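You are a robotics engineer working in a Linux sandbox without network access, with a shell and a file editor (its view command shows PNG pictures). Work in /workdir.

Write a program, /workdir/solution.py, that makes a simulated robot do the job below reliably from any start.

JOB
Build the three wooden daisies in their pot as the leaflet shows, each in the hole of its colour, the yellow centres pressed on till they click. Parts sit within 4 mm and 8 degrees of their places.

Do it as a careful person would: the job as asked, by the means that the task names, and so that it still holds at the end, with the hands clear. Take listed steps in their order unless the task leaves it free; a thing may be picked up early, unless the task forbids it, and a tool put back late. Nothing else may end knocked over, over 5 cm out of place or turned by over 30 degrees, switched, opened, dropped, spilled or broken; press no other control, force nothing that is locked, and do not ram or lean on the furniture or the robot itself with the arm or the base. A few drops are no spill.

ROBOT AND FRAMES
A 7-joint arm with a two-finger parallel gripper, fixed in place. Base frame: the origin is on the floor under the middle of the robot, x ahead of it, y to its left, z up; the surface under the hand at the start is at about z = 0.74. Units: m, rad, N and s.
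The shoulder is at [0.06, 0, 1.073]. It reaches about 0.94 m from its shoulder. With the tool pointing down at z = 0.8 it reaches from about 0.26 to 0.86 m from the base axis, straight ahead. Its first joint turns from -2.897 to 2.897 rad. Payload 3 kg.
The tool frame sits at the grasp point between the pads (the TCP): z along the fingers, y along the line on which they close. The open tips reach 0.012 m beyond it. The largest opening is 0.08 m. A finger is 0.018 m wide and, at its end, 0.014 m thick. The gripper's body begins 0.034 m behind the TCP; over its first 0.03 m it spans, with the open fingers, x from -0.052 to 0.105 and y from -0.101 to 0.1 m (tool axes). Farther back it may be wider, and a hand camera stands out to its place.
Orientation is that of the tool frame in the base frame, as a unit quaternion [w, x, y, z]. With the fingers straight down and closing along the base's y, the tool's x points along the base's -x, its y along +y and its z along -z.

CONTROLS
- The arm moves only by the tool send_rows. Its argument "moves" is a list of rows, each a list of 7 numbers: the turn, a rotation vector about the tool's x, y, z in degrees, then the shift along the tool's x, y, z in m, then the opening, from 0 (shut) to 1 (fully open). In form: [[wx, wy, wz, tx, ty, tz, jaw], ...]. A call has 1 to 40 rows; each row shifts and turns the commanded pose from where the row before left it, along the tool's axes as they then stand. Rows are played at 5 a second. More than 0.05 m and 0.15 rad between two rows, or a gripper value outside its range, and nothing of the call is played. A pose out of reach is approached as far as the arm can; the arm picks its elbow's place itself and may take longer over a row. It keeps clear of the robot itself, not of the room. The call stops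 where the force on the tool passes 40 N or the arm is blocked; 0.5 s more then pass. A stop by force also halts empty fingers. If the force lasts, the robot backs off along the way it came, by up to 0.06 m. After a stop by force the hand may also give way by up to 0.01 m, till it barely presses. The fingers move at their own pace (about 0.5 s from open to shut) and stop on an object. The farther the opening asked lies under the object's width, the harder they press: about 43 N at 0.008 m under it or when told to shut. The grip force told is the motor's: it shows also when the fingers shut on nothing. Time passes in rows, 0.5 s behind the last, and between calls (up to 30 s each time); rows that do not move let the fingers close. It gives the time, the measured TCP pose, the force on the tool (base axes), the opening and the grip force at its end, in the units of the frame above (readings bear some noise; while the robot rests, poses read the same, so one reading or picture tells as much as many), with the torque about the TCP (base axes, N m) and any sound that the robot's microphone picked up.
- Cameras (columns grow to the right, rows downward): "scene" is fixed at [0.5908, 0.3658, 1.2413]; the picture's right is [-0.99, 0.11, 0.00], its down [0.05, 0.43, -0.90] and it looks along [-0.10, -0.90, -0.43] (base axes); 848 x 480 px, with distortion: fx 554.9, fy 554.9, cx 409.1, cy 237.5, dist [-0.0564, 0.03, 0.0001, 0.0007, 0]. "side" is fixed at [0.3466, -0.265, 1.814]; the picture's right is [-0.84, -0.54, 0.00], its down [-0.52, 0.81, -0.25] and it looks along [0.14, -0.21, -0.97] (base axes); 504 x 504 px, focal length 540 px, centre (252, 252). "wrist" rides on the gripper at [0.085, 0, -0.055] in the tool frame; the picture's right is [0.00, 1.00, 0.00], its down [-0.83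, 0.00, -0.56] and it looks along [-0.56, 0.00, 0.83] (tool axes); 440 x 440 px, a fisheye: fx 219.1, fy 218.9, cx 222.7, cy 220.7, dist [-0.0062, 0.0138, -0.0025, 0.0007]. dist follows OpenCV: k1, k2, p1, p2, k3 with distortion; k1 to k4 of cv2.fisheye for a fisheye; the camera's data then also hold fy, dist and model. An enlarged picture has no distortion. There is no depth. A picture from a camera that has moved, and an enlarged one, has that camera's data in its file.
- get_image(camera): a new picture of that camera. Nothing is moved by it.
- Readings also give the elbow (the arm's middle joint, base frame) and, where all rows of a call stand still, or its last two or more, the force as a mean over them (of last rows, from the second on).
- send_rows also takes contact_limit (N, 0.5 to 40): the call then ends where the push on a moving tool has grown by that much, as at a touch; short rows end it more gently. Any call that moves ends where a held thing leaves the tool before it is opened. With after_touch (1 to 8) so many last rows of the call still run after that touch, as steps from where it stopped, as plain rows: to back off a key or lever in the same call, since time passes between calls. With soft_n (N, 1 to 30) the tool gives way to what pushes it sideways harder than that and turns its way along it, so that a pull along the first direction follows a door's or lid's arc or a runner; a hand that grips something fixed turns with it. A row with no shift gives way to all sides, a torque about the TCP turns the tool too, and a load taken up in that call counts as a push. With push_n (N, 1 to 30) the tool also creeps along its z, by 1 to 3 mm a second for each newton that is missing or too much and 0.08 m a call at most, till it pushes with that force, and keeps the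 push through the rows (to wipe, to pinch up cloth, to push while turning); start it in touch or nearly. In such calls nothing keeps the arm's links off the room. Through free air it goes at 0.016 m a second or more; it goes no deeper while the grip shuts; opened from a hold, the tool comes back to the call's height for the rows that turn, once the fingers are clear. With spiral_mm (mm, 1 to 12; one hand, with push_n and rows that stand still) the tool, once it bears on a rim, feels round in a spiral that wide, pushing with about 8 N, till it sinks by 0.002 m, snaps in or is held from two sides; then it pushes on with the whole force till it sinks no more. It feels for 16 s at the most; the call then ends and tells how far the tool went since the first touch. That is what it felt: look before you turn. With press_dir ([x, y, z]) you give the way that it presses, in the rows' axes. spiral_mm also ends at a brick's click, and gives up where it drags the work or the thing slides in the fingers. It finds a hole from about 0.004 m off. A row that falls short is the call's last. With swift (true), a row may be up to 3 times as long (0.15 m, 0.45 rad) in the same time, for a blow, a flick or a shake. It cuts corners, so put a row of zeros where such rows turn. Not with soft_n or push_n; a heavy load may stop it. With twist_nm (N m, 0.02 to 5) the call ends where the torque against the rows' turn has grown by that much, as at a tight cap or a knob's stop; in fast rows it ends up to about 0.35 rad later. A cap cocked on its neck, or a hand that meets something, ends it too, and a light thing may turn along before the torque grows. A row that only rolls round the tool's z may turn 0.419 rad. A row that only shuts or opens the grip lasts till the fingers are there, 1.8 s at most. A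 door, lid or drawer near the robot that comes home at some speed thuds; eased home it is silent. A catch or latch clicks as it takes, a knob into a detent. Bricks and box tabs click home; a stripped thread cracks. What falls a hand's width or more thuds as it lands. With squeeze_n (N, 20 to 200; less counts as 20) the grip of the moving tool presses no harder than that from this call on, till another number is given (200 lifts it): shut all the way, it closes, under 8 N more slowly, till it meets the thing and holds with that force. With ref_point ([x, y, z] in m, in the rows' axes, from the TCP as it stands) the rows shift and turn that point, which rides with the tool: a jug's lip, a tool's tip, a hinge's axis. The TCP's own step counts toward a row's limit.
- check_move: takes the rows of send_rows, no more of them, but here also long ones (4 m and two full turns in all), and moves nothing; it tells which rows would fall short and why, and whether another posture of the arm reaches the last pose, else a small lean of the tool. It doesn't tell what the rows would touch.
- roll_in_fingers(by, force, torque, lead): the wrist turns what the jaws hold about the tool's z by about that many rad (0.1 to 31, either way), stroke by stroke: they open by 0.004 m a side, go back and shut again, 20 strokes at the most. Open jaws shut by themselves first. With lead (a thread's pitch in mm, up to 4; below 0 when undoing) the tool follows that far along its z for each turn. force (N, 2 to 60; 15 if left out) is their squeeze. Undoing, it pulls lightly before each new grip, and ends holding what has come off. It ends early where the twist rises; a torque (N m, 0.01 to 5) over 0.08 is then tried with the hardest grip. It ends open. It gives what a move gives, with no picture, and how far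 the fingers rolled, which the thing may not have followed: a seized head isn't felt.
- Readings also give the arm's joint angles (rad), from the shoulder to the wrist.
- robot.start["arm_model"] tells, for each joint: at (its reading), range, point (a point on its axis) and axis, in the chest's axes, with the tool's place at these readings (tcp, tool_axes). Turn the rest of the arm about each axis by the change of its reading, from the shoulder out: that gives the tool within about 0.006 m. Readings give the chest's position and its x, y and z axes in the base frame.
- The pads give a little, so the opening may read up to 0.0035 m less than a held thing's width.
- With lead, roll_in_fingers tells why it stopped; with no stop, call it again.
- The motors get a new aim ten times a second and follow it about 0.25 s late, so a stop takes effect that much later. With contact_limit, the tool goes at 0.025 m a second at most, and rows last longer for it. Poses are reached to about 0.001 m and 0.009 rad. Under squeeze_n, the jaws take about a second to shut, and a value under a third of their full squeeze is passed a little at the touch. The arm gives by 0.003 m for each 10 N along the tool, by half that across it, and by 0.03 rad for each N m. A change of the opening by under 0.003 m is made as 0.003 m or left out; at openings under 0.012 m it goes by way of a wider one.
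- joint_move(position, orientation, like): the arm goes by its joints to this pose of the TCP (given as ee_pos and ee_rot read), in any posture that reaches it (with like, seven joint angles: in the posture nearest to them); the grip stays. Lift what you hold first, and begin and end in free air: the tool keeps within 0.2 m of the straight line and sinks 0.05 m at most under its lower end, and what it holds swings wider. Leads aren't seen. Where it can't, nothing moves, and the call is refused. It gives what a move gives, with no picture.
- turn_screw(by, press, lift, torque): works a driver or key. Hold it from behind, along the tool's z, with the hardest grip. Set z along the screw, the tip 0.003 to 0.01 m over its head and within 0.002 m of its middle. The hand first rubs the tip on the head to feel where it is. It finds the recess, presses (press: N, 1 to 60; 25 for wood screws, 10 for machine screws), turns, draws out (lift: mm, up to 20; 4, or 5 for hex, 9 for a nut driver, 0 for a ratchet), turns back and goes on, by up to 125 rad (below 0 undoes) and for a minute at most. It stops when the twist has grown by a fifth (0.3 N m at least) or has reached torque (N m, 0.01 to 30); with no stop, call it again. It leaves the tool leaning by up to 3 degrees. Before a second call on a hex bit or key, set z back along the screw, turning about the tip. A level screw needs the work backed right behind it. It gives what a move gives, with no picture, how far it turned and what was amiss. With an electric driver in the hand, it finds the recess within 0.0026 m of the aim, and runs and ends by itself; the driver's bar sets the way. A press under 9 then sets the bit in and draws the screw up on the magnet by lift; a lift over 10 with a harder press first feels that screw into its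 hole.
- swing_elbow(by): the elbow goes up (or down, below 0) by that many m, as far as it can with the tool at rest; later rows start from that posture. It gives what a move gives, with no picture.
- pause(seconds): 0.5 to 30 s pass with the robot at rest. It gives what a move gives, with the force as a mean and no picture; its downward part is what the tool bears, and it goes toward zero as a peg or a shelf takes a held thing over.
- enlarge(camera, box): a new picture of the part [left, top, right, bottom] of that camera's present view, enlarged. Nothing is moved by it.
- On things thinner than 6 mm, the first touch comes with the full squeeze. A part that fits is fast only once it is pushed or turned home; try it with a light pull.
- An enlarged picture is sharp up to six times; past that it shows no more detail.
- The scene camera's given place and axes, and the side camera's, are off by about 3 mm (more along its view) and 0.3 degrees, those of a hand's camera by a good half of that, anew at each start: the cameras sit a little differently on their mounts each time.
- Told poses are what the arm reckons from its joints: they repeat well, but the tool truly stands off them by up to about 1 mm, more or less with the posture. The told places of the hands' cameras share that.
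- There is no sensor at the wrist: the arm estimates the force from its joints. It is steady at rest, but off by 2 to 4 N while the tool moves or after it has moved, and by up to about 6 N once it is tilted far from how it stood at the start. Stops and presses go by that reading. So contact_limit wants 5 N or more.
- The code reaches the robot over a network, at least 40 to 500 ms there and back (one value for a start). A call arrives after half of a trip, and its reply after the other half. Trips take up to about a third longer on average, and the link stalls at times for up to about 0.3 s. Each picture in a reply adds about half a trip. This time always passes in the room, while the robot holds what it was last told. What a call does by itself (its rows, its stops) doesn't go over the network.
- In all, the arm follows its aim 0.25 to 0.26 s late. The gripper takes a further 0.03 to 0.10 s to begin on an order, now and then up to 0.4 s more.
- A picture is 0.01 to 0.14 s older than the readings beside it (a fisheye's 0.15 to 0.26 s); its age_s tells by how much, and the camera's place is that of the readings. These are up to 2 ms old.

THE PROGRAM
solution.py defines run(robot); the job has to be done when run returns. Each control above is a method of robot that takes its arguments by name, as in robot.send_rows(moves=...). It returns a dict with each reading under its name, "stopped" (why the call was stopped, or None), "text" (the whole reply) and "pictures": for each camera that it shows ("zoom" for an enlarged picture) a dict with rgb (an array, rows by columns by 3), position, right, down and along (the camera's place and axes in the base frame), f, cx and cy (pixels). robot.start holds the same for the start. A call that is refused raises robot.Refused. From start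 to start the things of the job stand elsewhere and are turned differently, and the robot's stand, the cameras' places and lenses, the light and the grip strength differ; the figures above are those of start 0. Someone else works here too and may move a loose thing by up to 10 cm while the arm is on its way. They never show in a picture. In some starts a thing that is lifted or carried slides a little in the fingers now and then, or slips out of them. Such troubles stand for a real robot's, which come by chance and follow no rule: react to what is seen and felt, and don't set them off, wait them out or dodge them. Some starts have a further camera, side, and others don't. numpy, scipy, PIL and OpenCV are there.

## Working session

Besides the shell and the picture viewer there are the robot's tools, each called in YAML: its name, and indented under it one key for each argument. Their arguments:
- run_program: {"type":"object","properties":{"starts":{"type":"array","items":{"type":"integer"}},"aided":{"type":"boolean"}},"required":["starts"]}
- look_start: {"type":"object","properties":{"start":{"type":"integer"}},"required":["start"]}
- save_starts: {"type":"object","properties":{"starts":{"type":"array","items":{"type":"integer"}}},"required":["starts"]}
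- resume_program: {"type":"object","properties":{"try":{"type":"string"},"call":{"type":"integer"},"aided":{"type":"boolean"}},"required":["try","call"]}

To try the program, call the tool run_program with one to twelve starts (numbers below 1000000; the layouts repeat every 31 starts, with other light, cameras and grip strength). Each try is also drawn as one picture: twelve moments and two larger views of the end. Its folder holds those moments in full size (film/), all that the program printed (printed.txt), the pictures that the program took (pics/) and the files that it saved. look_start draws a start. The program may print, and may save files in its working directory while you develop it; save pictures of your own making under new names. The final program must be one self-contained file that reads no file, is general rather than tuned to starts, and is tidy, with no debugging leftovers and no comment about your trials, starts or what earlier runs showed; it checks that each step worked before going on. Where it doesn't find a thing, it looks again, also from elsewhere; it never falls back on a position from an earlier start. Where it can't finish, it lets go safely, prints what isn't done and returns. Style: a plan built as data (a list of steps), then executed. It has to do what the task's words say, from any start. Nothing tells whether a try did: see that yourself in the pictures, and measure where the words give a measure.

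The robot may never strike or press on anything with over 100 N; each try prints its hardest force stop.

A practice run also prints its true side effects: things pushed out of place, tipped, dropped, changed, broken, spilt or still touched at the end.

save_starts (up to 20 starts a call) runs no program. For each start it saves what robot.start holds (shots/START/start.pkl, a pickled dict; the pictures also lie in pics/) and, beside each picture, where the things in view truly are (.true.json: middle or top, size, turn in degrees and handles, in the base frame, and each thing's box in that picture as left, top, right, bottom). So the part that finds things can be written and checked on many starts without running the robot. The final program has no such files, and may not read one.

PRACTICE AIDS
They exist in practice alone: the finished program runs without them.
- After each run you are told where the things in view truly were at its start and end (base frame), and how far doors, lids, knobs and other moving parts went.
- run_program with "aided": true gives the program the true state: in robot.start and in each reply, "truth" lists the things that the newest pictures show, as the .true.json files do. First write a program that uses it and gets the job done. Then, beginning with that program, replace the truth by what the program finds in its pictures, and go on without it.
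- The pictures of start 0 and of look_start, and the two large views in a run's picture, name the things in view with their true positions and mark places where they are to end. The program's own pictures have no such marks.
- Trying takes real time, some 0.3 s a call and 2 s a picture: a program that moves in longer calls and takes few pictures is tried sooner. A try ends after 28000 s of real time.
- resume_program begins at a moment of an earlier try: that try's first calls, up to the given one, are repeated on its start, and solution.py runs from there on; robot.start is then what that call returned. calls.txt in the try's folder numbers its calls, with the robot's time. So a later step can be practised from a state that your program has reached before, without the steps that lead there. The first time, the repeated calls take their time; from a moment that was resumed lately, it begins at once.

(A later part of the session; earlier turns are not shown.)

```bash
cd /workdir && cat dev/p4_robot.py dev/p5_look.py
```

```text
# ---------------------------------------------------------------- the hand

SQUEEZE = 36
TOUCH = 6


class Mishap(Exception):
    """A step did not go as planned; it may be tried again."""


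class Hand:
    """Moves the tool, keeps its readings and takes the hand camera's pictures."""

    def __init__(self, robot):
        self.robot, self.chain = robot, Chain(robot.start)
        self.lens = robot.start['pictures']['wrist']
        self.read(robot.start)
        self.aim, self.jaw = self.tool, self.opening
        self.mount = inverse(self.tool) @ camera_pose(self.lens)
        self.mount_error, self.balance = np.zeros(3), np.ones(3)
        self.clicks = 0

    def read(self, reply):
        w, x, y, z = reply['ee_rot']
        self.tool = pose(reply['ee_pos'], Rotation.from_quat([x, y, z, w]).as_matrix())
        self.angles, self.opening = np.array(reply['joint angles']), reply['opening']
        self.force = np.array(reply['ft_force'])

    def follow(self, poses, **options):
        """Go through the poses, one a row; gives the reason if the robot stopped."""
        jaw = float(np.clip(self.jaw / FULL_OPENING, 0, 1))
        for first in range(0, len(poses), 40):
            batch = poses[first:first + 40]
            rows = [[*(turn_between(A, B) / DEG).tolist(), *apply(inverse(A), B[:3, 3]).tolist(), jaw]
                    for A, B in zip([self.aim] + batch, batch)]
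            reply = self.robot.send_rows(moves=rows, **options)
            self.read(reply)
            self.clicks += any(word in str(reply.get('heard')) for word in ('snap', 'click'))
            self.aim = self.tool if reply['stopped'] else batch[-1]
            if reply['stopped']:
                return reply['stopped']
        return None

    def go(self, legs):
        """Go along a route through free air."""
        poses = [T for leg in legs if leg for T in leg[2:-1:3] + [leg[-1]] * 2]
        stopped = self.follow(poses + poses[-1:])
        if not stopped and np.linalg.norm(self.tool[:3, 3] - self.aim[:3, 3]) > 5 * MM:
            self.aim, stopped = self.tool, 'it fell short'
        if stopped:
            raise Mishap(f'the arm stopped on its way: {stopped}')

    def step(self, change, stride=0.02, **options):
        """Shift and turn the tool by a small pose change given in its own frame."""
        swing = turn_between(np.eye(4), change)
        count = int(max(np.linalg.norm(change[:3, 3]) / stride, np.linalg.norm(swing) / 0.06)) + 1
        return self.follow([self.aim @ pose(change[:3, 3] * t, turn(swing * t))
                            for t in np.arange(1, count + 1) / count], **options)

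    def shift(self, by, stride=0.02, **options):
        return self.step(pose(by @ self.aim[:3, :3]), stride, **options)

    def feel(self, goal, stride=4 * MM, limit=TOUCH):
        """Go to a nearby pose, but stop at a touch."""
        return self.step(inverse(self.tool) @ goal, stride, contact_limit=limit)

    def settle(self, goal, pivot, within):
        """Correct the pose until a point that rides with the tool is right, seen from above."""
        for _ in range(8):
            miss = apply(goal, pivot) - apply(self.tool, pivot)
            if np.hypot(*miss[:2]) < within and abs(miss[2]) < 1 * MM:
                return
            stopped = self.shift(0.75 * miss)
            if stopped:
                raise Mishap(f'the arm stopped: {stopped}')

    def grip(self, opening):
        self.jaw = opening
        self.follow([self.aim], squeeze_n=SQUEEZE)

    def lift_elbow(self):
        """Bring the elbow back up if it has wandered to one side."""
        if abs(self.angles[2]) > 0.45:
            self.read(self.robot.swing_elbow(by=0.2))
            self.aim = self.tool

    def view(self, picture):
        tool = camera_pose(picture) @ inverse(self.mount)
        camera = tool @ shifted(self.mount, self.mount_error)
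        return View(picture, camera, tool, self.opening, self.balance)

    def overview(self):
        return self.view(self.robot.get_image(camera='wrist')['pictures']['wrist'])

    def close_up(self, point, radius):
        """An enlarged view of a ball in the room; the whole picture if that lies at its edge."""
        whole = View(self.lens, self.tool @ shifted(self.mount, self.mount_error))
        pixel, size = whole.project(point), np.array(whole.rgb.shape[1::-1])
        off = np.linalg.norm(pixel - size / 2) / self.lens['f']
        if off > 50 * DEG:
            return self.overview()
        spread = min(np.arctan(radius / np.linalg.norm(point - whole.eye)), (72 * DEG - off) / 1.4)
        half = int(max(self.lens['f'] * spread, 34))
        corner = np.clip(pixel.round().astype(int) - half, 0, size - 2 * half)
        reply = self.robot.enlarge(camera='wrist', box=[*corner.tolist(), *(corner + 2 * half).tolist()])
        return self.view(reply['pictures']['zoom'])

    def measure_mount(self):
        """Find how far the camera sits off its told place from the open fingertips."""
        views = [self.close_up(apply(self.tool, (5 * MM, side * 47 * MM, 3 * MM)), 16 * MM)
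                 for side in (1, -1)]
        tool = views[0].tool
        for view in views:
            view.hand = []
        T, score = fit(OPEN_FINGERTIPS, tool, views, (3, 3, 3, 0, 0, 0), reach=4 * MM)
        if score > 0.45:
            self.mount_error = self.mount_error - apply(inverse(tool), T[:3, 3])
        return score > 0.45


# ---------------------------------------------------------------- the things on the table

@dataclass(eq=False)
class Part:
    kind: Kind
    pose: np.ndarray
    daisy: str = None       # the colour of the daisy that it is built into

    def middle(self):
        return apply(self.pose, self.kind.middle)


@dataclass(eq=False)
class Patch:
    """A patch of colour in a picture, laid on a level plane."""
    colour: str
    middle: np.ndarray
    area: float
    length: float
    direction: float
    eye: np.ndarray
    view: View = None

    def at_height(self, z):
        return self.eye + (self.middle - self.eye) * (z - self.eye[2]) / (self.middle[2] - self.eye[2])

    def kinds(self):
        """The parts that could make such a patch."""
        if self.colour in ('blue', 'pink', 'white') and self.area < max(0.3 * self.length ** 2, 3e-4):
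            return []
        return [kind for kind in KINDS.values() if kind.colour == self.colour
                and 0.8 * kind.radius < self.length < 2.6 * kind.radius + 0.015]


@dataclass
class Scene:
    """Where everything is thought to be."""
    pot: np.ndarray = None
    board: np.ndarray = None
    leaflet: np.ndarray = None
    parts: list = field(default_factory=list)

    def solids(self, but=()):
        if self.board is None:
            return [(TABLE, pose((0, 0, TABLE_Z + 0.2)))]
        things = [(POT.bulk, self.pot), (BOARD.bulk, self.board)]
        things += [] if self.leaflet is None else [(LEAFLET.bulk + [WALL], self.leaflet)]
        things += [(part.kind.bulk, part.pose) for part in self.parts if part not in but]
        return [(piece, T) for pieces, T in things for piece in pieces]

    def screens(self, but=()):
        """The solids that can hide a part."""
        return [(piece, T) for piece, T in self.solids(but) if piece not in (TABLE, PLATE)]

    def coloured(self, but=()):
        """The solids that show in the colours of the parts."""
        return [(piece, T) for piece, T in self.solids(but) if piece not in BOARD.bulk]

    def on_board(self, points, border=0.0):
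        flat = apply(inverse(self.board), points)[..., :2]
        return (np.abs(flat) < PLATE.high[:2] - border).all(-1)

    def on_pot(self, points):
        return np.linalg.norm((points - self.pot[:3, 3])[..., :2], axis=-1) < POT_TOP_RADIUS

    def floor(self, points, border=0.0):
        """The height of the table, the board or the pot under these points."""
        return self.board[2, 3] + (POT_HEIGHT * self.on_pot(points)
                                   - BOARD_THICKNESS * ~self.on_board(points, border))

    def loose(self, kind=None):
        return [part for part in self.parts if part.daisy is None and kind in (None, part.kind)]

    def stack(self, daisy):
        return [part for part in self.parts if part.daisy == daisy]

    def seat(self, kind, daisy):
        """The pose in which a part belongs, on what the daisy has so far."""
        stack, spin = self.stack(daisy), spin_of(self.pot)
        if kind.is_stem:
            return upright(apply(self.pot, [*HOLES[daisy] * MM, -HOLE_DEPTH]), spin)
        stem = stack[0]
        if kind.name == 'leaf sleeve':
            height, spin = HOLE_DEPTH, spin + LEAF_SPINS[daisy]
        else:
            height = stem.kind.neck + sum(part.kind.height for part in stack[2:])
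        axes = stem.pose[:3, :3] @ turn((spin - spin_of(stem.pose)) * UP)
        return pose(apply(stem.pose, height * UP), axes)

    def lean(self, daisy, point):
        """Tip a daisy in its hole, so that its axis passes through a point."""
        stem = self.stack(daisy)[0].pose
        axes = turn(np.cross(stem[:3, 2], unit(point - stem[:3, 3]))) @ stem[:3, :3]
        change = pose(stem[:3, 3], axes) @ inverse(stem)
        for part in self.stack(daisy):
            part.pose = change @ part.pose


def patches(view, colours, middle, half, scene=None, known=(), grain=1.5 * MM):
    """The patches of these colours on a level square, but for those that known solids explain."""
    steps = np.arange(-half, half, grain)
    points = middle + np.stack([*np.meshgrid(steps, steps), np.zeros((len(steps),) * 2)], -1)
    pixels = view.project(points)
    seen, found = view.inside(pixels), []
    for colour in colours:
        mask = seen & (sample(view.likeness(colour), pixels) > 0.5)
        if colour == 'white':
            brightness, board = sample(view.rgb.max(2), pixels), seen & scene.on_board(points)
            mask &= brightness > 1.4 * (np.percentile(brightness[board], 40) if board.any() else 0)
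        mask[mask] = ~view.hidden(view.eye + 1.3 * (points[mask] - view.eye), known, slack=-4 * MM)
        joined = cv2.dilate(mask.astype(np.uint8), np.ones((3, 3), np.uint8))
        count, labels = cv2.connectedComponents(joined)
        for label in range(1, count):
            spots = points[mask & (labels == label)]
            if len(spots) * grain ** 2 > (9 * MM) ** 2:
                direction = bearing(np.linalg.eigh(np.cov(spots[:, :2].T))[1][:, 1])
                found.append(Patch(colour, spots.mean(0), len(spots) * grain ** 2,
                                   np.ptp(spots @ level(direction)), direction, view.eye))
    return found


def pot_guesses(view):
    """Poses of the pot from pink and blue patches that lie as its rings do."""
    top = np.array([*(view.eye + 0.2 * unit(view.camera[:3, 2] * [1, 1, 0]))[:2],
                    TABLE_Z + BOARD_THICKNESS + POT_HEIGHT])
    rings = [patch for patch in patches(view, ('pink', 'blue'), top, 0.55)
             if patch.length < 42 * MM]
    pink, blue = (np.array([*HOLES[colour], 0]) * MM for colour in ('pink', 'blue'))
    guesses = []
    for a, b in itertools.permutations(rings, 2):
        misfit = abs(np.linalg.norm(b.middle - a.middle) - np.linalg.norm(blue - pink))
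        if (a.colour, b.colour) == ('pink', 'blue') and misfit < 10 * MM:
            spin = bearing(b.middle - a.middle) - bearing(blue - pink)
            place = (a.middle + b.middle - turn(spin * UP) @ (pink + blue)) / 2
            guesses.append((misfit + 0.3 * abs(a.length + b.length - 50 * MM), upright(place, spin)))
    return [T for _, T in sorted(guesses, key=lambda guess: guess[0])]


def tidy(kind, T):
    """The same pose of a round part, with its y axis level."""
    if kind.order:
        return T
    y = unit(np.cross(UP, T[:3, 2]) + 1e-3 * np.array([0, 1, 0]))
    x = unit(np.cross(y, T[:3, 2]))
    return pose(T[:3, 3], np.array([x, np.cross(T[:3, 2], x), T[:3, 2]]).T)


def resting_axes(kind, direction):
    """The ways in which a part may lie, as rounds of rotations: the usual ones come first."""
    def leaning(lean, headings, spins):
        return [turn(heading * UP) @ turn([0, lean * DEG, 0]) @ turn(spin * UP)
                for heading in headings for spin in spins]

    around = np.linspace(0, 2 * np.pi, 8, endpoint=False)
    if kind.is_stem:
        return [leaning(90, (direction, direction + np.pi), [0])]
    if kind.name == 'yellow centre':
        return [leaning(0, [0], [0]) + leaning(97, around, [0]) + leaning(180, [0], [0])]
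    if kind.name == 'leaf sleeve':
        return [leaning(0, [0], direction + np.array([0, -30, 30, -60, 60, 90]) * DEG),
                leaning(90, around + direction, [np.pi / 2]) + leaning(25, around, around[:4])
                + leaning(180, [0], around[:4])]
    spins = np.arange(3) * 2 * np.pi / kind.order / 3
    return [leaning(0, [0], spins), leaning(24, around, spins) + leaning(180, [0], spins)]


def visible_share(kind, T, view, screens):
    points = apply(T, kind.skin)
    return np.mean(view.inside(view.project(points)) & ~view.hidden(points, screens, 1.5 * MM))


def refit(kind, T, views, scene, screens):
    """A loose part's pose, out of the floor, and set on its support if it stands upright."""
    T, score = fit(kind, T, views, (3, 3, 2, 4, 4, 6), 3 * MM, screens)
    corners, sight = apply(T, kind.corners), views[0].eye - T[:3, 3]
    floors = np.minimum(scene.floor(corners, 4 * MM), scene.floor(corners.mean(0), -kind.radius))
    sunk = (floors - corners[:, 2]).max()
    if 1.2 * MM < sunk < 8 * MM:
        T, score = fit(kind, shifted(T, sight * sunk / sight[2]), views, (2, 2, 0.2, 2, 2, 4),
                       2.5 * MM, screens)
    for support in scene.floor(T[:3, 3]) + np.array([0, RAIL_HEIGHT]):
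        if lean_of(T) < (5 if kind.order else 10) * DEG and abs(T[2, 3] - support) < 3 * MM:
            stands = upright((*T[:2, 3], support), spin_of(T))
            return fit(kind, stands, views, (2, 2, 0.4, 0, 0, 4), 2.5 * MM, screens)
    return T, score


def identify(sightings, scene, screens):
    """The part that best explains the patches seen at one place, or None."""
    sightings = sorted(sightings, key=lambda patch: -patch.area)
    first, views = sightings[0], [patch.view for patch in sightings]
    floor, best = min(scene.floor(first.middle), first.middle[2]), (0.0, None, None)
    for round_ in range(2):
        for kind in first.kinds():
            for axes in (resting_axes(kind, first.direction) + [[]])[round_]:
                mass = kind.neck / 2 * UP if kind.is_stem else kind.middle
                height = floor + (axes @ mass)[2] - (kind.corners @ axes[2]).min()
                place = first.at_height(height + 0.2 * (height - floor))
                guess = pose((*place[:2], height) - axes @ mass, axes)
                T, score = fit(kind, guess, views[:2], (6, 6, 4, 9, 9, 12), 6 * MM, screens, most=110)
                shown = max(visible_share(kind, T, view, screens) for view in views[:2])
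                if T[:3, 2] @ axes[:, 2] > np.cos((20 if kind.order else 40) * DEG):
                    best = max(best, (score * min(1, shown / 0.6), kind, T), key=lambda entry: entry[0])
        if best[0] > 0.55:
            break
    score, kind, T = best
    if score > 0.28:
        T, score = refit(kind, T, views, scene, screens)
    return Part(kind, tidy(kind, T)) if score > 0.36 else None


# ---------------------------------------------------------------- looking for things

class Lookout:
    """Carries the camera about the table and keeps the scene up to date."""

    def __init__(self, robot):
        self.hand, self.scene = Hand(robot), Scene()
        self.load = None        # the kind of part in the fingers
        self.grip = None        # where they have it
        self.hold = None        # its pose in the tool's frame
        self.last_seen = None   # where a part was last, before it went missing

    def skin(self):
        load = () if self.load is None else apply(self.hold, self.load.skin)
        return hand_skin(max(self.hand.opening, self.hand.jaw), load)

    def way_to(self, goal):
        hand = self.hand
        return route(hand.chain, Room(self.scene.solids()), hand.angles, hand.aim, goal,
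                     self.skin(), low=self.load is not None)

    def travel(self, goal):
        legs = self.way_to(goal)
        if legs is None:
            raise Mishap('there is no clear way')
        self.hand.go(legs)

    def look_at(self, point, distance, side=0.0):
        """Turn the camera on a point, from the robot's side or so far round from there."""
        hand, room = self.hand, Room(self.scene.solids())
        heading = bearing(point - hand.chain.shoulder) + side
        for farther, tilt in itertools.product((0, 0.06, 0.12), (-15, 0, 15)):
            axes = tool_axes(heading, tilt * DEG)
            eye = point - (distance + farther) * axes @ hand.mount[:3, 2]
            goal = pose(eye - axes @ hand.mount[:3, 3], axes)
            cost = awkwardness(hand.chain, room, goal, FULL_OPENING, 0.0)
            legs = self.way_to(goal) if cost is not None and cost < 0.8 else None
            if legs:
                hand.go(legs)
                return True
        return False

    def find_pot(self):
        """Find the pot roughly: from where the hand is, else from other places."""
        hand, start = self.hand, self.hand.tool[:3, 3].copy()
        for sweep in (None, 0.0, 0.5, -0.5, 1.0, -1.0, 1.5, -1.5):
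            if sweep is not None:
                point = 0.68 * level(bearing(start) + sweep) + TABLE_Z * UP
                if not self.look_at(point, 0.45):
                    continue
            overview = hand.overview()
            for guess in pot_guesses(overview)[:5]:
                view = hand.close_up(guess[:3, 3], 0.085)
                T, score = fit(POT, guess, [view], (8, 8, 2, 0, 0, 8), 8 * MM)
                if score > 0.45 and view.enlarged:
                    return T, overview
        raise Mishap('the pot is not to be seen')

    def survey(self):
        """Measure the camera, the pot, the board, the leaflet and the stems; then find the rest."""
        hand, scene = self.hand, self.scene
        hand.grip(FULL_OPENING)
        pot, overview = self.find_pot()
        scene.pot, scene.board = pot, pot @ inverse(POT_ON_BOARD)
        hand.balance = hand.balance * self.white_balance(overview)
        overviews, of_pot, of_seats, measured = [], [], [[] for _ in RACK_SEATS], False
        for x in (0.15, -0.07, -0.3):
            if self.look_at(apply(scene.board, (x, 0.03, 0)), 0.4):
                measured = measured or hand.measure_mount()
                overviews.append(hand.overview())
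                of_pot.append(hand.close_up(pot[:3, 3], 0.08))
                for seat, views in zip(RACK_SEATS, of_seats):
                    if x < 0:
                        views.append(hand.close_up(apply(scene.board, seat + 0.085 * UP), 0.085))
        scene.pot, score = fit(POT, pot, of_pot, (5, 5, 4, 0, 0, 4), 5 * MM)
        if score < 0.35 or not measured:
            raise Mishap('the pot and the fingertips could not be measured')
        guess = scene.pot @ inverse(POT_ON_BOARD)
        scene.board = fit(BOARD, guess, overviews, (3, 3, 0, 0, 0, 1), 6 * MM,
                          [(POT.bulk[0], scene.pot)])[0]
        self.find_stems(of_seats)
        self.find_leaflet(overviews)
        self.search_table()

    def white_balance(self, overview):
        """Gains for red, green and blue that give the board its bluish grey."""
        spots = [(x, y, 0) for x in np.arange(-0.39, 0.4, 0.02) for y in np.arange(-0.15, 0.16, 0.02)]
        points = apply(self.scene.board, spots)
        pixels = overview.project(points)
        pixels = pixels[overview.inside(pixels) & ~overview.hidden(points, self.scene.screens(), -0.005)]
        gains = np.array([0.93, 0.97, 1.1]) / np.median(sample(overview.rgb, pixels[None])[0], 0)
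        return gains / gains.mean()

    def find_stems(self, of_seats):
        scene, stems = self.scene, [kind for kind in KINDS.values() if kind.is_stem]
        scene.parts = []
        fits = [{kind: fit(kind, upright(apply(scene.board, seat)), views,
                           (2, 2, 0.5, 1.5, 1.5, 0), 5 * MM, scene.screens(), pivot=np.zeros(3))
                 for kind in stems} for seat, views in zip(RACK_SEATS, of_seats)]
        order = max(itertools.permutations(stems),
                    key=lambda kinds: sum(found[kind][1] for found, kind in zip(fits, kinds)))
        scene.parts = [Part(kind, found[kind][0]) for found, kind in zip(fits, order)
                       if found[kind][1] > 0.3]

    def find_leaflet(self, overviews):
        scene = self.scene
        fits = [fit(LEAFLET, scene.board @ pose((x, 0.187, -BOARD_THICKNESS)), overviews,
                    (15, 15, 0, 0, 0, 2), 15 * MM, scene.screens(), pivot=np.zeros(3))
                for x in np.arange(-0.15, 0.16, 0.025)]
        scene.leaflet = max(fits, key=lambda entry: entry[1])[0]

    def missing(self):
        have = [part.kind.name for part in self.scene.parts]
        wanted = [step.part for step in PLAN if step.action == 'mount']
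        return {name for name in wanted if have.count(name) < wanted.count(name)}

    def search_table(self):
        """Look over the whole table, and again from elsewhere while a part is missing."""
        board = self.scene.board
        for distance, side, places in (
                (0.36, 0.0, ((-0.3, -0.03), (0, 0.02), (0.27, 0.04))),
                (0.3, 0.7, ((0.35, 0), (0.1, 0.1), (-0.2, 0.1), (-0.35, -0.1))),
                (0.3, -0.7, ((-0.4, -0.25), (-0.1, -0.25), (0.3, -0.2), (0.4, 0.1), (0, 0.1),
                             (-0.35, 0.12)))):
            self.search([(apply(board, (x, y, 0)), distance, side) for x, y in places],
                        apply(board, (0, -0.05, 0)), 0.62)
            if not self.missing():
                return

    def search_near(self, point, half=0.26):
        point = np.array([*point[:2], self.scene.board[2, 3]])
        self.search([(point, 0.27, side) for side in (-0.6, 0.6)], point, half)

    def search_pot(self):
        top = self.scene.pot[:3, 3]
        self.search([(top, 0.27, side) for side in (-0.9, 0.0, 0.9)], top, 0.1)

    def find_missing(self):
        """Look for a lost part: where it was last, then on the pot, then all over the table."""
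        if self.missing() and self.last_seen is not None:
            self.search_near(self.last_seen)
        if self.missing():
            self.search_pot()
        if self.missing():
            self.search_table()

    def search(self, lookouts, middle, half):
        """Add the parts seen from these lookouts on a level square, and drop those that have left."""
        hand, scene, groups = self.hand, self.scene, []
        on_pot = middle[2] > scene.board[2, 3] + POT_HEIGHT / 2
        middle = np.array([*middle[:2], scene.board[2, 3] + on_pot * POT_HEIGHT + 8 * MM])
        for lookout in lookouts:
            if lookout and not self.look_at(*lookout):
                continue
            overview = hand.overview()
            scene.parts = [part for part in scene.parts if not self.has_left(part, overview)]
            colours = {KINDS[name].colour for name in self.missing()} | set(() if on_pot else HUES)
            known = [entry for entry in scene.coloured() if not (on_pot and entry[0] in POT.bulk)]
            for patch in patches(overview, sorted(colours), middle, half, scene, known):
                x, y, _ = apply(inverse(scene.board), patch.middle)
                group = next((group for group in groups if group[0].colour == patch.colour and
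                              np.linalg.norm(group[0].middle - patch.middle) < 0.022), [])
                if (patch.kinds() and len(group) < 3 and abs(x) < 0.58 and -0.45 < y < 0.33
                        and unit(patch.middle - overview.eye)[2] < -0.55
                        and (scene.on_pot(patch.middle) or not on_pot)):
                    patch.view = hand.close_up(patch.middle, max(0.04, patch.length - 0.02))
                if patch.view is not None and patch.view.enlarged:
                    groups += [] if group else [group]
                    group.append(patch)
        for group in sorted(groups, key=lambda group: -sum(patch.area for patch in group)):
            if not hidden(group[0].eye, group[0].middle[None], scene.coloured(), 0.0)[0]:
                part = identify(group, scene, scene.screens())
                if part is not None:
                    scene.parts = [other for other in scene.parts if other.daisy or
                                   np.linalg.norm(other.middle() - part.middle()) > 0.012] + [part]

    def has_left(self, part, overview):
        """Whether a loose part ought to show in a view, and nothing of its colour does."""
        if part.daisy or part.kind.colour == 'white':
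            return False
        points = apply(part.pose, part.kind.middle + 0.7 * (part.kind.skin - part.kind.middle))
        pixels = overview.project(points)
        shown = overview.inside(pixels, 30) & ~overview.hidden(points, self.scene.screens([part]), -3 * MM)
        return (shown.mean() > 0.7 and np.linalg.norm(part.middle() - overview.eye) < 0.45
                and sample(overview.likeness(part.kind.colour), pixels[None, shown]).mean() < 0.1)
```

```bash
cd /workdir && sed -n 1,300p dev/p6_job.py
```

```text
# ---------------------------------------------------------------- building

DETOUR_COST = 6.0
STEEPEST_PLACING = 62 * DEG
RELEASE_PLAY = 4 * MM
CENTRE_FREE_DEPTH = 7 * MM
NUDGES = np.array([(0, 0), (1.6, 0), (-1.6, 0), (0, 1.5), (0, -1.5), (3.2, 0), (-3.2, 0)]) * MM
PRESS_FORCES = (19, 25, 31)
GIVE = 0.56 * MM        # of the arm, for each newton that it presses down with
SWERVE = 0.25           # of the tool away from the robot, as a share of that
PLUMB_WITHIN = 2.4 * MM


@dataclass(eq=False)
class Choice:
    """A part and a grasp; on a detour the part is first set down, to be taken anew."""
    cost: float
    part: Part
    grasp: Grasp
    detour: bool


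def hover_height(kind, T, tool):
    """How far over a grasp the fingertips are clear of the part."""
    return max(apply(T, kind.corners)[:, 2].max() - tool[2, 3] + 26 * MM, 30 * MM)


def travel_on_stem(kind, hold, scene, daisy):
    """Heights of a part's foot over its seat: where it meets its mate, where it enters
    the close fit, and where the fingers let go of it."""
    if kind.is_stem:
        return HOLE_DEPTH, HOLE_DEPTH, 0.0
    stem = scene.stack(daisy)[0]
    seat = apply(inverse(stem.pose), scene.seat(kind, daisy)[:3, 3])[2]
    top = stem.kind.height - seat
    if kind.name == 'leaf sleeve':
        return top, stem.kind.neck - seat, top - inverse(hold)[2, 3] - 28 * MM
    return top, top, top - CENTRE_FREE_DEPTH if kind.name == 'yellow centre' else 0.0


class Builder(Lookout):
    """Picks parts up and builds them in."""

    setbacks = 0    # mishaps since the load was picked up

    # choosing

    def placings(self, kind, grip, hold, daisy, scene):
        """The turns on its seat in which a part that is held so can be built in, with their costs."""
        room, seat = Room(scene.solids()), scene.seat(kind, daisy)
        meet, _, release = travel_on_stem(kind, hold, scene, daisy)
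        found = []
        for spin in kind.spins() if hold[2, 2] < -np.cos(STEEPEST_PLACING) else ():
            tool = seat @ upright(release * UP, spin) @ inverse(hold)
            cost = awkwardness(self.hand.chain, room, tool, grip.width + 2 * RELEASE_PLAY,
                               max(meet - release + 20 * MM, 45 * MM))
            found += [] if cost is None else [(cost, spin)]
        return sorted(found)

    def free_spots(self, kind, near, scene):
        """The places along the front of the board with the most room round them."""
        room = Room(scene.screens())
        spots = [apply(scene.board, (x, y, 0)) for x in np.arange(-0.34, 0.35, 0.04)
                 for y in (-0.125, -0.085)]
        free = [room.gaps((spot + 10 * MM * UP)[None], 0.0, 0.1).min() for spot in spots]
        order = np.argsort([0.05 * np.linalg.norm(spot - near) - gap for spot, gap in zip(spots, free)])
        return [spots[i] for i in order[:5] if free[i] > min(kind.radius, 35 * MM) + 25 * MM]

    def best_setting_down(self, kind, grip, hold, near, scene):
        """The cost of setting a held part on a free spot, its pose as it is let go and its pose
        at rest; or None.  A part that cannot be stood up is laid with its top toward the robot."""
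        chain, room, things = self.hand.chain, Room(scene.solids()), Room(scene.screens())
        spots = self.free_spots(kind, near, scene)

        def laid(spot, heading, angle, gap):
            axes = turn(heading * UP) @ turn(hold[1, :3] * angle * DEG)
            height = gap - (kind.corners @ axes[2]).min()
            return pose(spot - axes @ kind.middle * [1, 1, 0] + height * UP, axes)

        for (lean, tips), spot in itertools.product(kind.rests.items(), spots):
            found = []
            for side, tip, heading in itertools.product({lean, -lean}, {*tips, *np.negative(tips)},
                                                        np.arange(0, 360, 30) * DEG):
                T = laid(spot, heading, side + tip, 0.8 * MM)
                tool = T @ inverse(hold)
                if (tool[2, 2] < -np.cos(STEEPEST_LEAN + 6 * DEG)
                        and things.gaps(apply(T, kind.skin), 12 * MM).min() > 0):
                    cost = awkwardness(chain, room, tool, grip.width + 2 * RELEASE_PLAY, 0.04)
                    if cost is not None:
                        cost += (tip / 25) ** 2 + lean / 30 * (2 + T[:3, 2] @ unit(spot - chain.shoulder))
                        found.append((cost, T, laid(spot, heading, side, 0.0)))
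            if found:
                return min(found, key=lambda entry: entry[0])
        return None

    def reachable_grasps(self, part, scene):
        """The grasps that the robot can come down to, each with what that costs."""
        others, itself = Room(scene.solids([part])), Room([(p, part.pose) for p in part.kind.bulk])
        for grasp in grasps(part.kind, part.pose, scene.floor(part.middle())):
            tool = part.pose @ inverse(grasp.hold)
            if itself.gaps(apply(tool, PALM_SKIN), 2 * MM).min() > 0:
                cost = awkwardness(self.hand.chain, others, tool, grasp.opening,
                                   hover_height(part.kind, part.pose, tool))
                if cost is not None:
                    yield grasp, grasp.cost + cost

    def choices(self, part, daisy):
        """The ways to get a part to a daisy, or without a daisy to a free spot; the best first."""
        kind, scene, found, ends = part.kind, self.scene, [], {}
        rest = replace(scene, parts=[other for other in scene.parts if other is not part])
        reachable = sorted(self.reachable_grasps(part, scene), key=lambda entry: entry[1])
        for detour in (False, True) if daisy else (True,):
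            for grasp, cost in reachable:
                cost += DETOUR_COST if detour else (grasp.tilt / (35 * DEG)) ** 2
                if len(found) > 3 and cost > sorted(choice.cost for choice in found)[3] - 0.5:
                    continue
                skew = wrap(bearing(grasp.hold[1, :2]), np.pi) if kind.order == 2 else 0
                key = detour, grasp.grip, *np.round([grasp.tilt, skew, 200 * grasp.hold[2, 3]], 1)
                if key not in ends and detour:
                    ends[key] = self.best_setting_down(kind, grasp.grip, grasp.hold, part.middle(), rest)
                elif key not in ends:
                    ends[key] = min(self.placings(kind, grasp.grip, grasp.hold, daisy, rest), default=None)
                if ends[key] is not None:
                    found.append(Choice(cost + ends[key][0], part, grasp, detour))
        return sorted(found, key=lambda choice: choice.cost)

    # picking up and setting down

    def come_over(self, choices):
        """Bring the open fingers over the first choice that has a clear way, and give that."""
        hand = self.hand
        hand.lift_elbow()
        for choice in choices[:8]:
            tool = choice.part.pose @ inverse(choice.grasp.hold)
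            hand.grip(choice.grasp.opening)
            legs = self.way_to(shifted(tool, hover_height(choice.part.kind, choice.part.pose, tool) * UP))
            if legs:
                hand.go(legs)
                return choice
        return None

    def forget(self, part):
        self.scene.parts.remove(part)
        self.last_seen = part.middle()

    def look_again(self, part):
        """Measure a loose part from close by; it may have been moved since it was seen."""
        scene, kind = self.scene, part.kind
        view = self.hand.close_up(part.middle(), kind.radius + 8 * MM)
        screens = scene.screens([part])
        if kind.is_stem and lean_of(part.pose) < 10 * DEG:
            T, score = fit(kind, part.pose, [view], (1, 1, 0.5, 0.6, 0.6, 0), 3 * MM, screens,
                           pivot=np.zeros(3))
        else:
            T, score = refit(kind, part.pose, [view], scene, screens)
        if score < 0.3 or np.linalg.norm(apply(T, kind.middle) - part.middle()) > 6 * MM:
            self.forget(part)
            raise Mishap(f'the {kind.name} is not where it was')
        part.pose = T

    def check_place(self, part):
        """Make sure that a part and its neighbours lie as they did when the grasp was chosen."""
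        scene, before = self.scene, part.pose
        self.look_again(part)
        known = list(scene.parts)
        self.search([None], part.middle(), 0.1)
        if scene.parts != known:
            raise Mishap(f'things have moved near the {part.kind.name}')
        if (before[:3, 2] @ part.pose[:3, 2] < np.cos(6 * DEG)
                or abs(apply(before, part.kind.middle)[2] - part.middle()[2]) > 3 * MM):
            raise Mishap(f'the {part.kind.name} lies otherwise than it seemed')

    def pick(self, choice):
        hand, part, kind, grasp = self.hand, choice.part, choice.part.kind, choice.grasp
        self.check_place(part)
        tool = part.pose @ inverse(grasp.hold)
        stopped = hand.feel(shifted(tool, 4 * MM * UP), stride=5 * MM)
        if not stopped:
            hand.settle(shifted(tool, 4 * MM * UP), PAD_Z * UP, 0.5 * MM)
            stopped = hand.feel(tool)
        self.forget(part)
        if stopped and hand.tool[2, 3] > tool[2, 3] + 2.5 * MM:
            raise Mishap(f'the fingers touched something over the {kind.name}')
        hand.grip(0.0)
        hold = inverse(hand.tool) @ part.pose
        self.load, self.grip, self.setbacks = kind, grasp.grip, 0
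        self.hold = shifted(hold, -apply(hold, grasp.grip.middle) * [0, 1, 0])
        if not self.holding():
            raise Mishap(f'the fingers did not close on the {kind.name}')
        stopped = hand.shift(32 * MM * UP, stride=6 * MM)
        if stopped:
            raise Mishap(f'lifting the {kind.name}: {stopped}')
        self.measure_hold()

    def holding(self):
        return max(self.grip.width - 4.5 * MM, 3 * MM) < self.hand.opening < self.grip.width + 3 * MM

    def measure_hold(self):
        """Find the held part in the fingers; it may have slid."""
        hand, kind, pivot = self.hand, self.load, self.grip.middle
        if not self.holding():
            raise Mishap(f'the {kind.name} has left the fingers')
        view = hand.close_up(apply(hand.tool @ self.hold, kind.middle), 0.9 * kind.radius + 12 * MM)
        about, down = pose(apply(self.hold, pivot)), -hand.tool[2, :3] * [1, 0, 1]
        tips = (0, -9, 9) if kind.order else (0, -3, 3) if kind.is_stem else (0,)
        guesses = [shifted(about @ pose(axes=turn([0, tip * DEG, 0])) @ inverse(about) @ self.hold,
                           slide * MM * down) for slide in (0, 3, 6.5) for tip in tips]
        leeway = (1.2, 1.2, 1.2, 1, 3, 3) if kind.order else (0.7, 1, 1.5, 1, 0.5, 1)
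        hold, score = best_fit(kind, guesses, [view], leeway, 2.5 * MM, held=True, pivot=pivot)
        if score < 0.28:
            raise Mishap(f'the {kind.name} does not show in the fingers')
        self.hold = hold

    def let_go(self):
        """Open the fingers and draw them up."""
        hand, kind = self.hand, self.load
        T, self.load = hand.tool @ self.hold, None
        self.last_seen = apply(T, kind.middle)
        hand.grip(min(self.grip.width + 2 * RELEASE_PLAY, FULL_OPENING))
        hand.shift(hover_height(kind, T, hand.tool) * UP, stride=8 * MM)

    def set_down(self):
        """Put the held part on a free spot of the board."""
        hand, scene, kind = self.hand, self.scene, self.load
        best = self.best_setting_down(kind, self.grip, self.hold, hand.tool[:3, 3], scene)
        if best is None:
            raise Mishap(f'there is no free spot for the {kind.name}')
        _, let_go, at_rest = best
        tool = let_go @ inverse(self.hold)
        self.travel(shifted(tool, 20 * MM * UP))
        hand.feel(tool)
        self.let_go()
        scene.parts.append(Part(kind, at_rest))
        self.look_again(scene.parts[-1])

    def fetch(self, kind, daisy):
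        """Take a part of a kind in a grasp that will also do at its daisy."""
        for _ in range(4):
            self.find_missing()
            parts = self.scene.loose(kind)
            choices = [choice for part in parts for choice in self.choices(part, daisy)]
            choice = self.come_over(sorted(choices, key=lambda choice: choice.cost))
            if choice is None:
                for part in parts:
                    self.forget(part)
                raise Mishap(f'no {kind.name} can be ' + ('reached' if parts else 'found'))
            self.pick(choice)
            if not choice.detour:
                return
            self.set_down()
        raise Mishap(f'no grasp of the {kind.name} will do')

    # building in

    def mate_view(self, kind, daisy):
        """A view of the hole or the stem that the held part goes to."""
        hand, scene = self.hand, self.scene
        height = travel_on_stem(kind, self.hold, scene, daisy)[0] - (0 if kind.is_stem else 12 * MM)
        view = hand.close_up(apply(scene.seat(kind, daisy), height * UP), 0.032)
        view.hand += [(piece, view.tool @ self.hold) for piece in kind.bulk]
        return view

    def measure_pot(self, views):
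        scene = self.scene
        screens = [(piece, T) for piece, T in scene.screens() if piece not in POT.bulk]
        pot, score = fit(POT, scene.pot, views, (2, 2, 0.3, 0, 0, 0.3), 3 * MM, screens)
        if score < 0.3:
            raise Mishap('the hole does not show')
        scene.pot = pot

    def measure_daisy(self, daisy, views):
        """Find how a stem leans in its hole: by its top bloom, or by itself if it has none."""
        scene = self.scene
        stem, *rest = scene.stack(daisy)
        top = next((part for part in rest[::-1] if part.kind.name.endswith('bloom')), stem)
        plumb, pivot = upright(stem.pose[:3, 3], spin_of(stem.pose)), top.kind.height * UP
        leans = [(0, 0, 0), *circle(1.4 * DEG, 0, 4)]
        guesses = [top.pose] + [plumb @ pose(axes=turn(lean)) @ inverse(stem.pose) @ top.pose
                                for lean in leans]
        leeway = (1.2, 1.2, 0, 0.3, 0.3, 0) if top is stem else (1.5, 1.5, 0.3, 1, 1, 3)
        T, score = best_fit(top.kind, guesses, views, leeway, 2 * MM, scene.screens([top, stem]),
                            pivot=pivot)
        if score < 0.25:
            raise Mishap(f'the {top.kind.name} does not show')
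        scene.lean(daisy, apply(T, pivot))

    def come_to_mate(self, kind, daisy, over):
        """Go to a pose over the held part's seat, and measure that from there and from beside."""
        hand, room, views = self.hand, Room(self.scene.solids()), []
        asides = [shifted(over, 15 * MM * UP + side * over[:3, 1]) for side in (0.05, -0.05, 0.03, -0.03)]
        costs = [awkwardness(hand.chain, room, T, hand.opening, 0.0) for T in asides]
        for _, k in sorted((cost + k // 2, k) for k, cost in enumerate(costs) if cost is not None):
            legs = self.way_to(asides[k])
            if legs:
                hand.go(legs)
                views.append(self.mate_view(kind, daisy))
                break
        self.travel(over)
```

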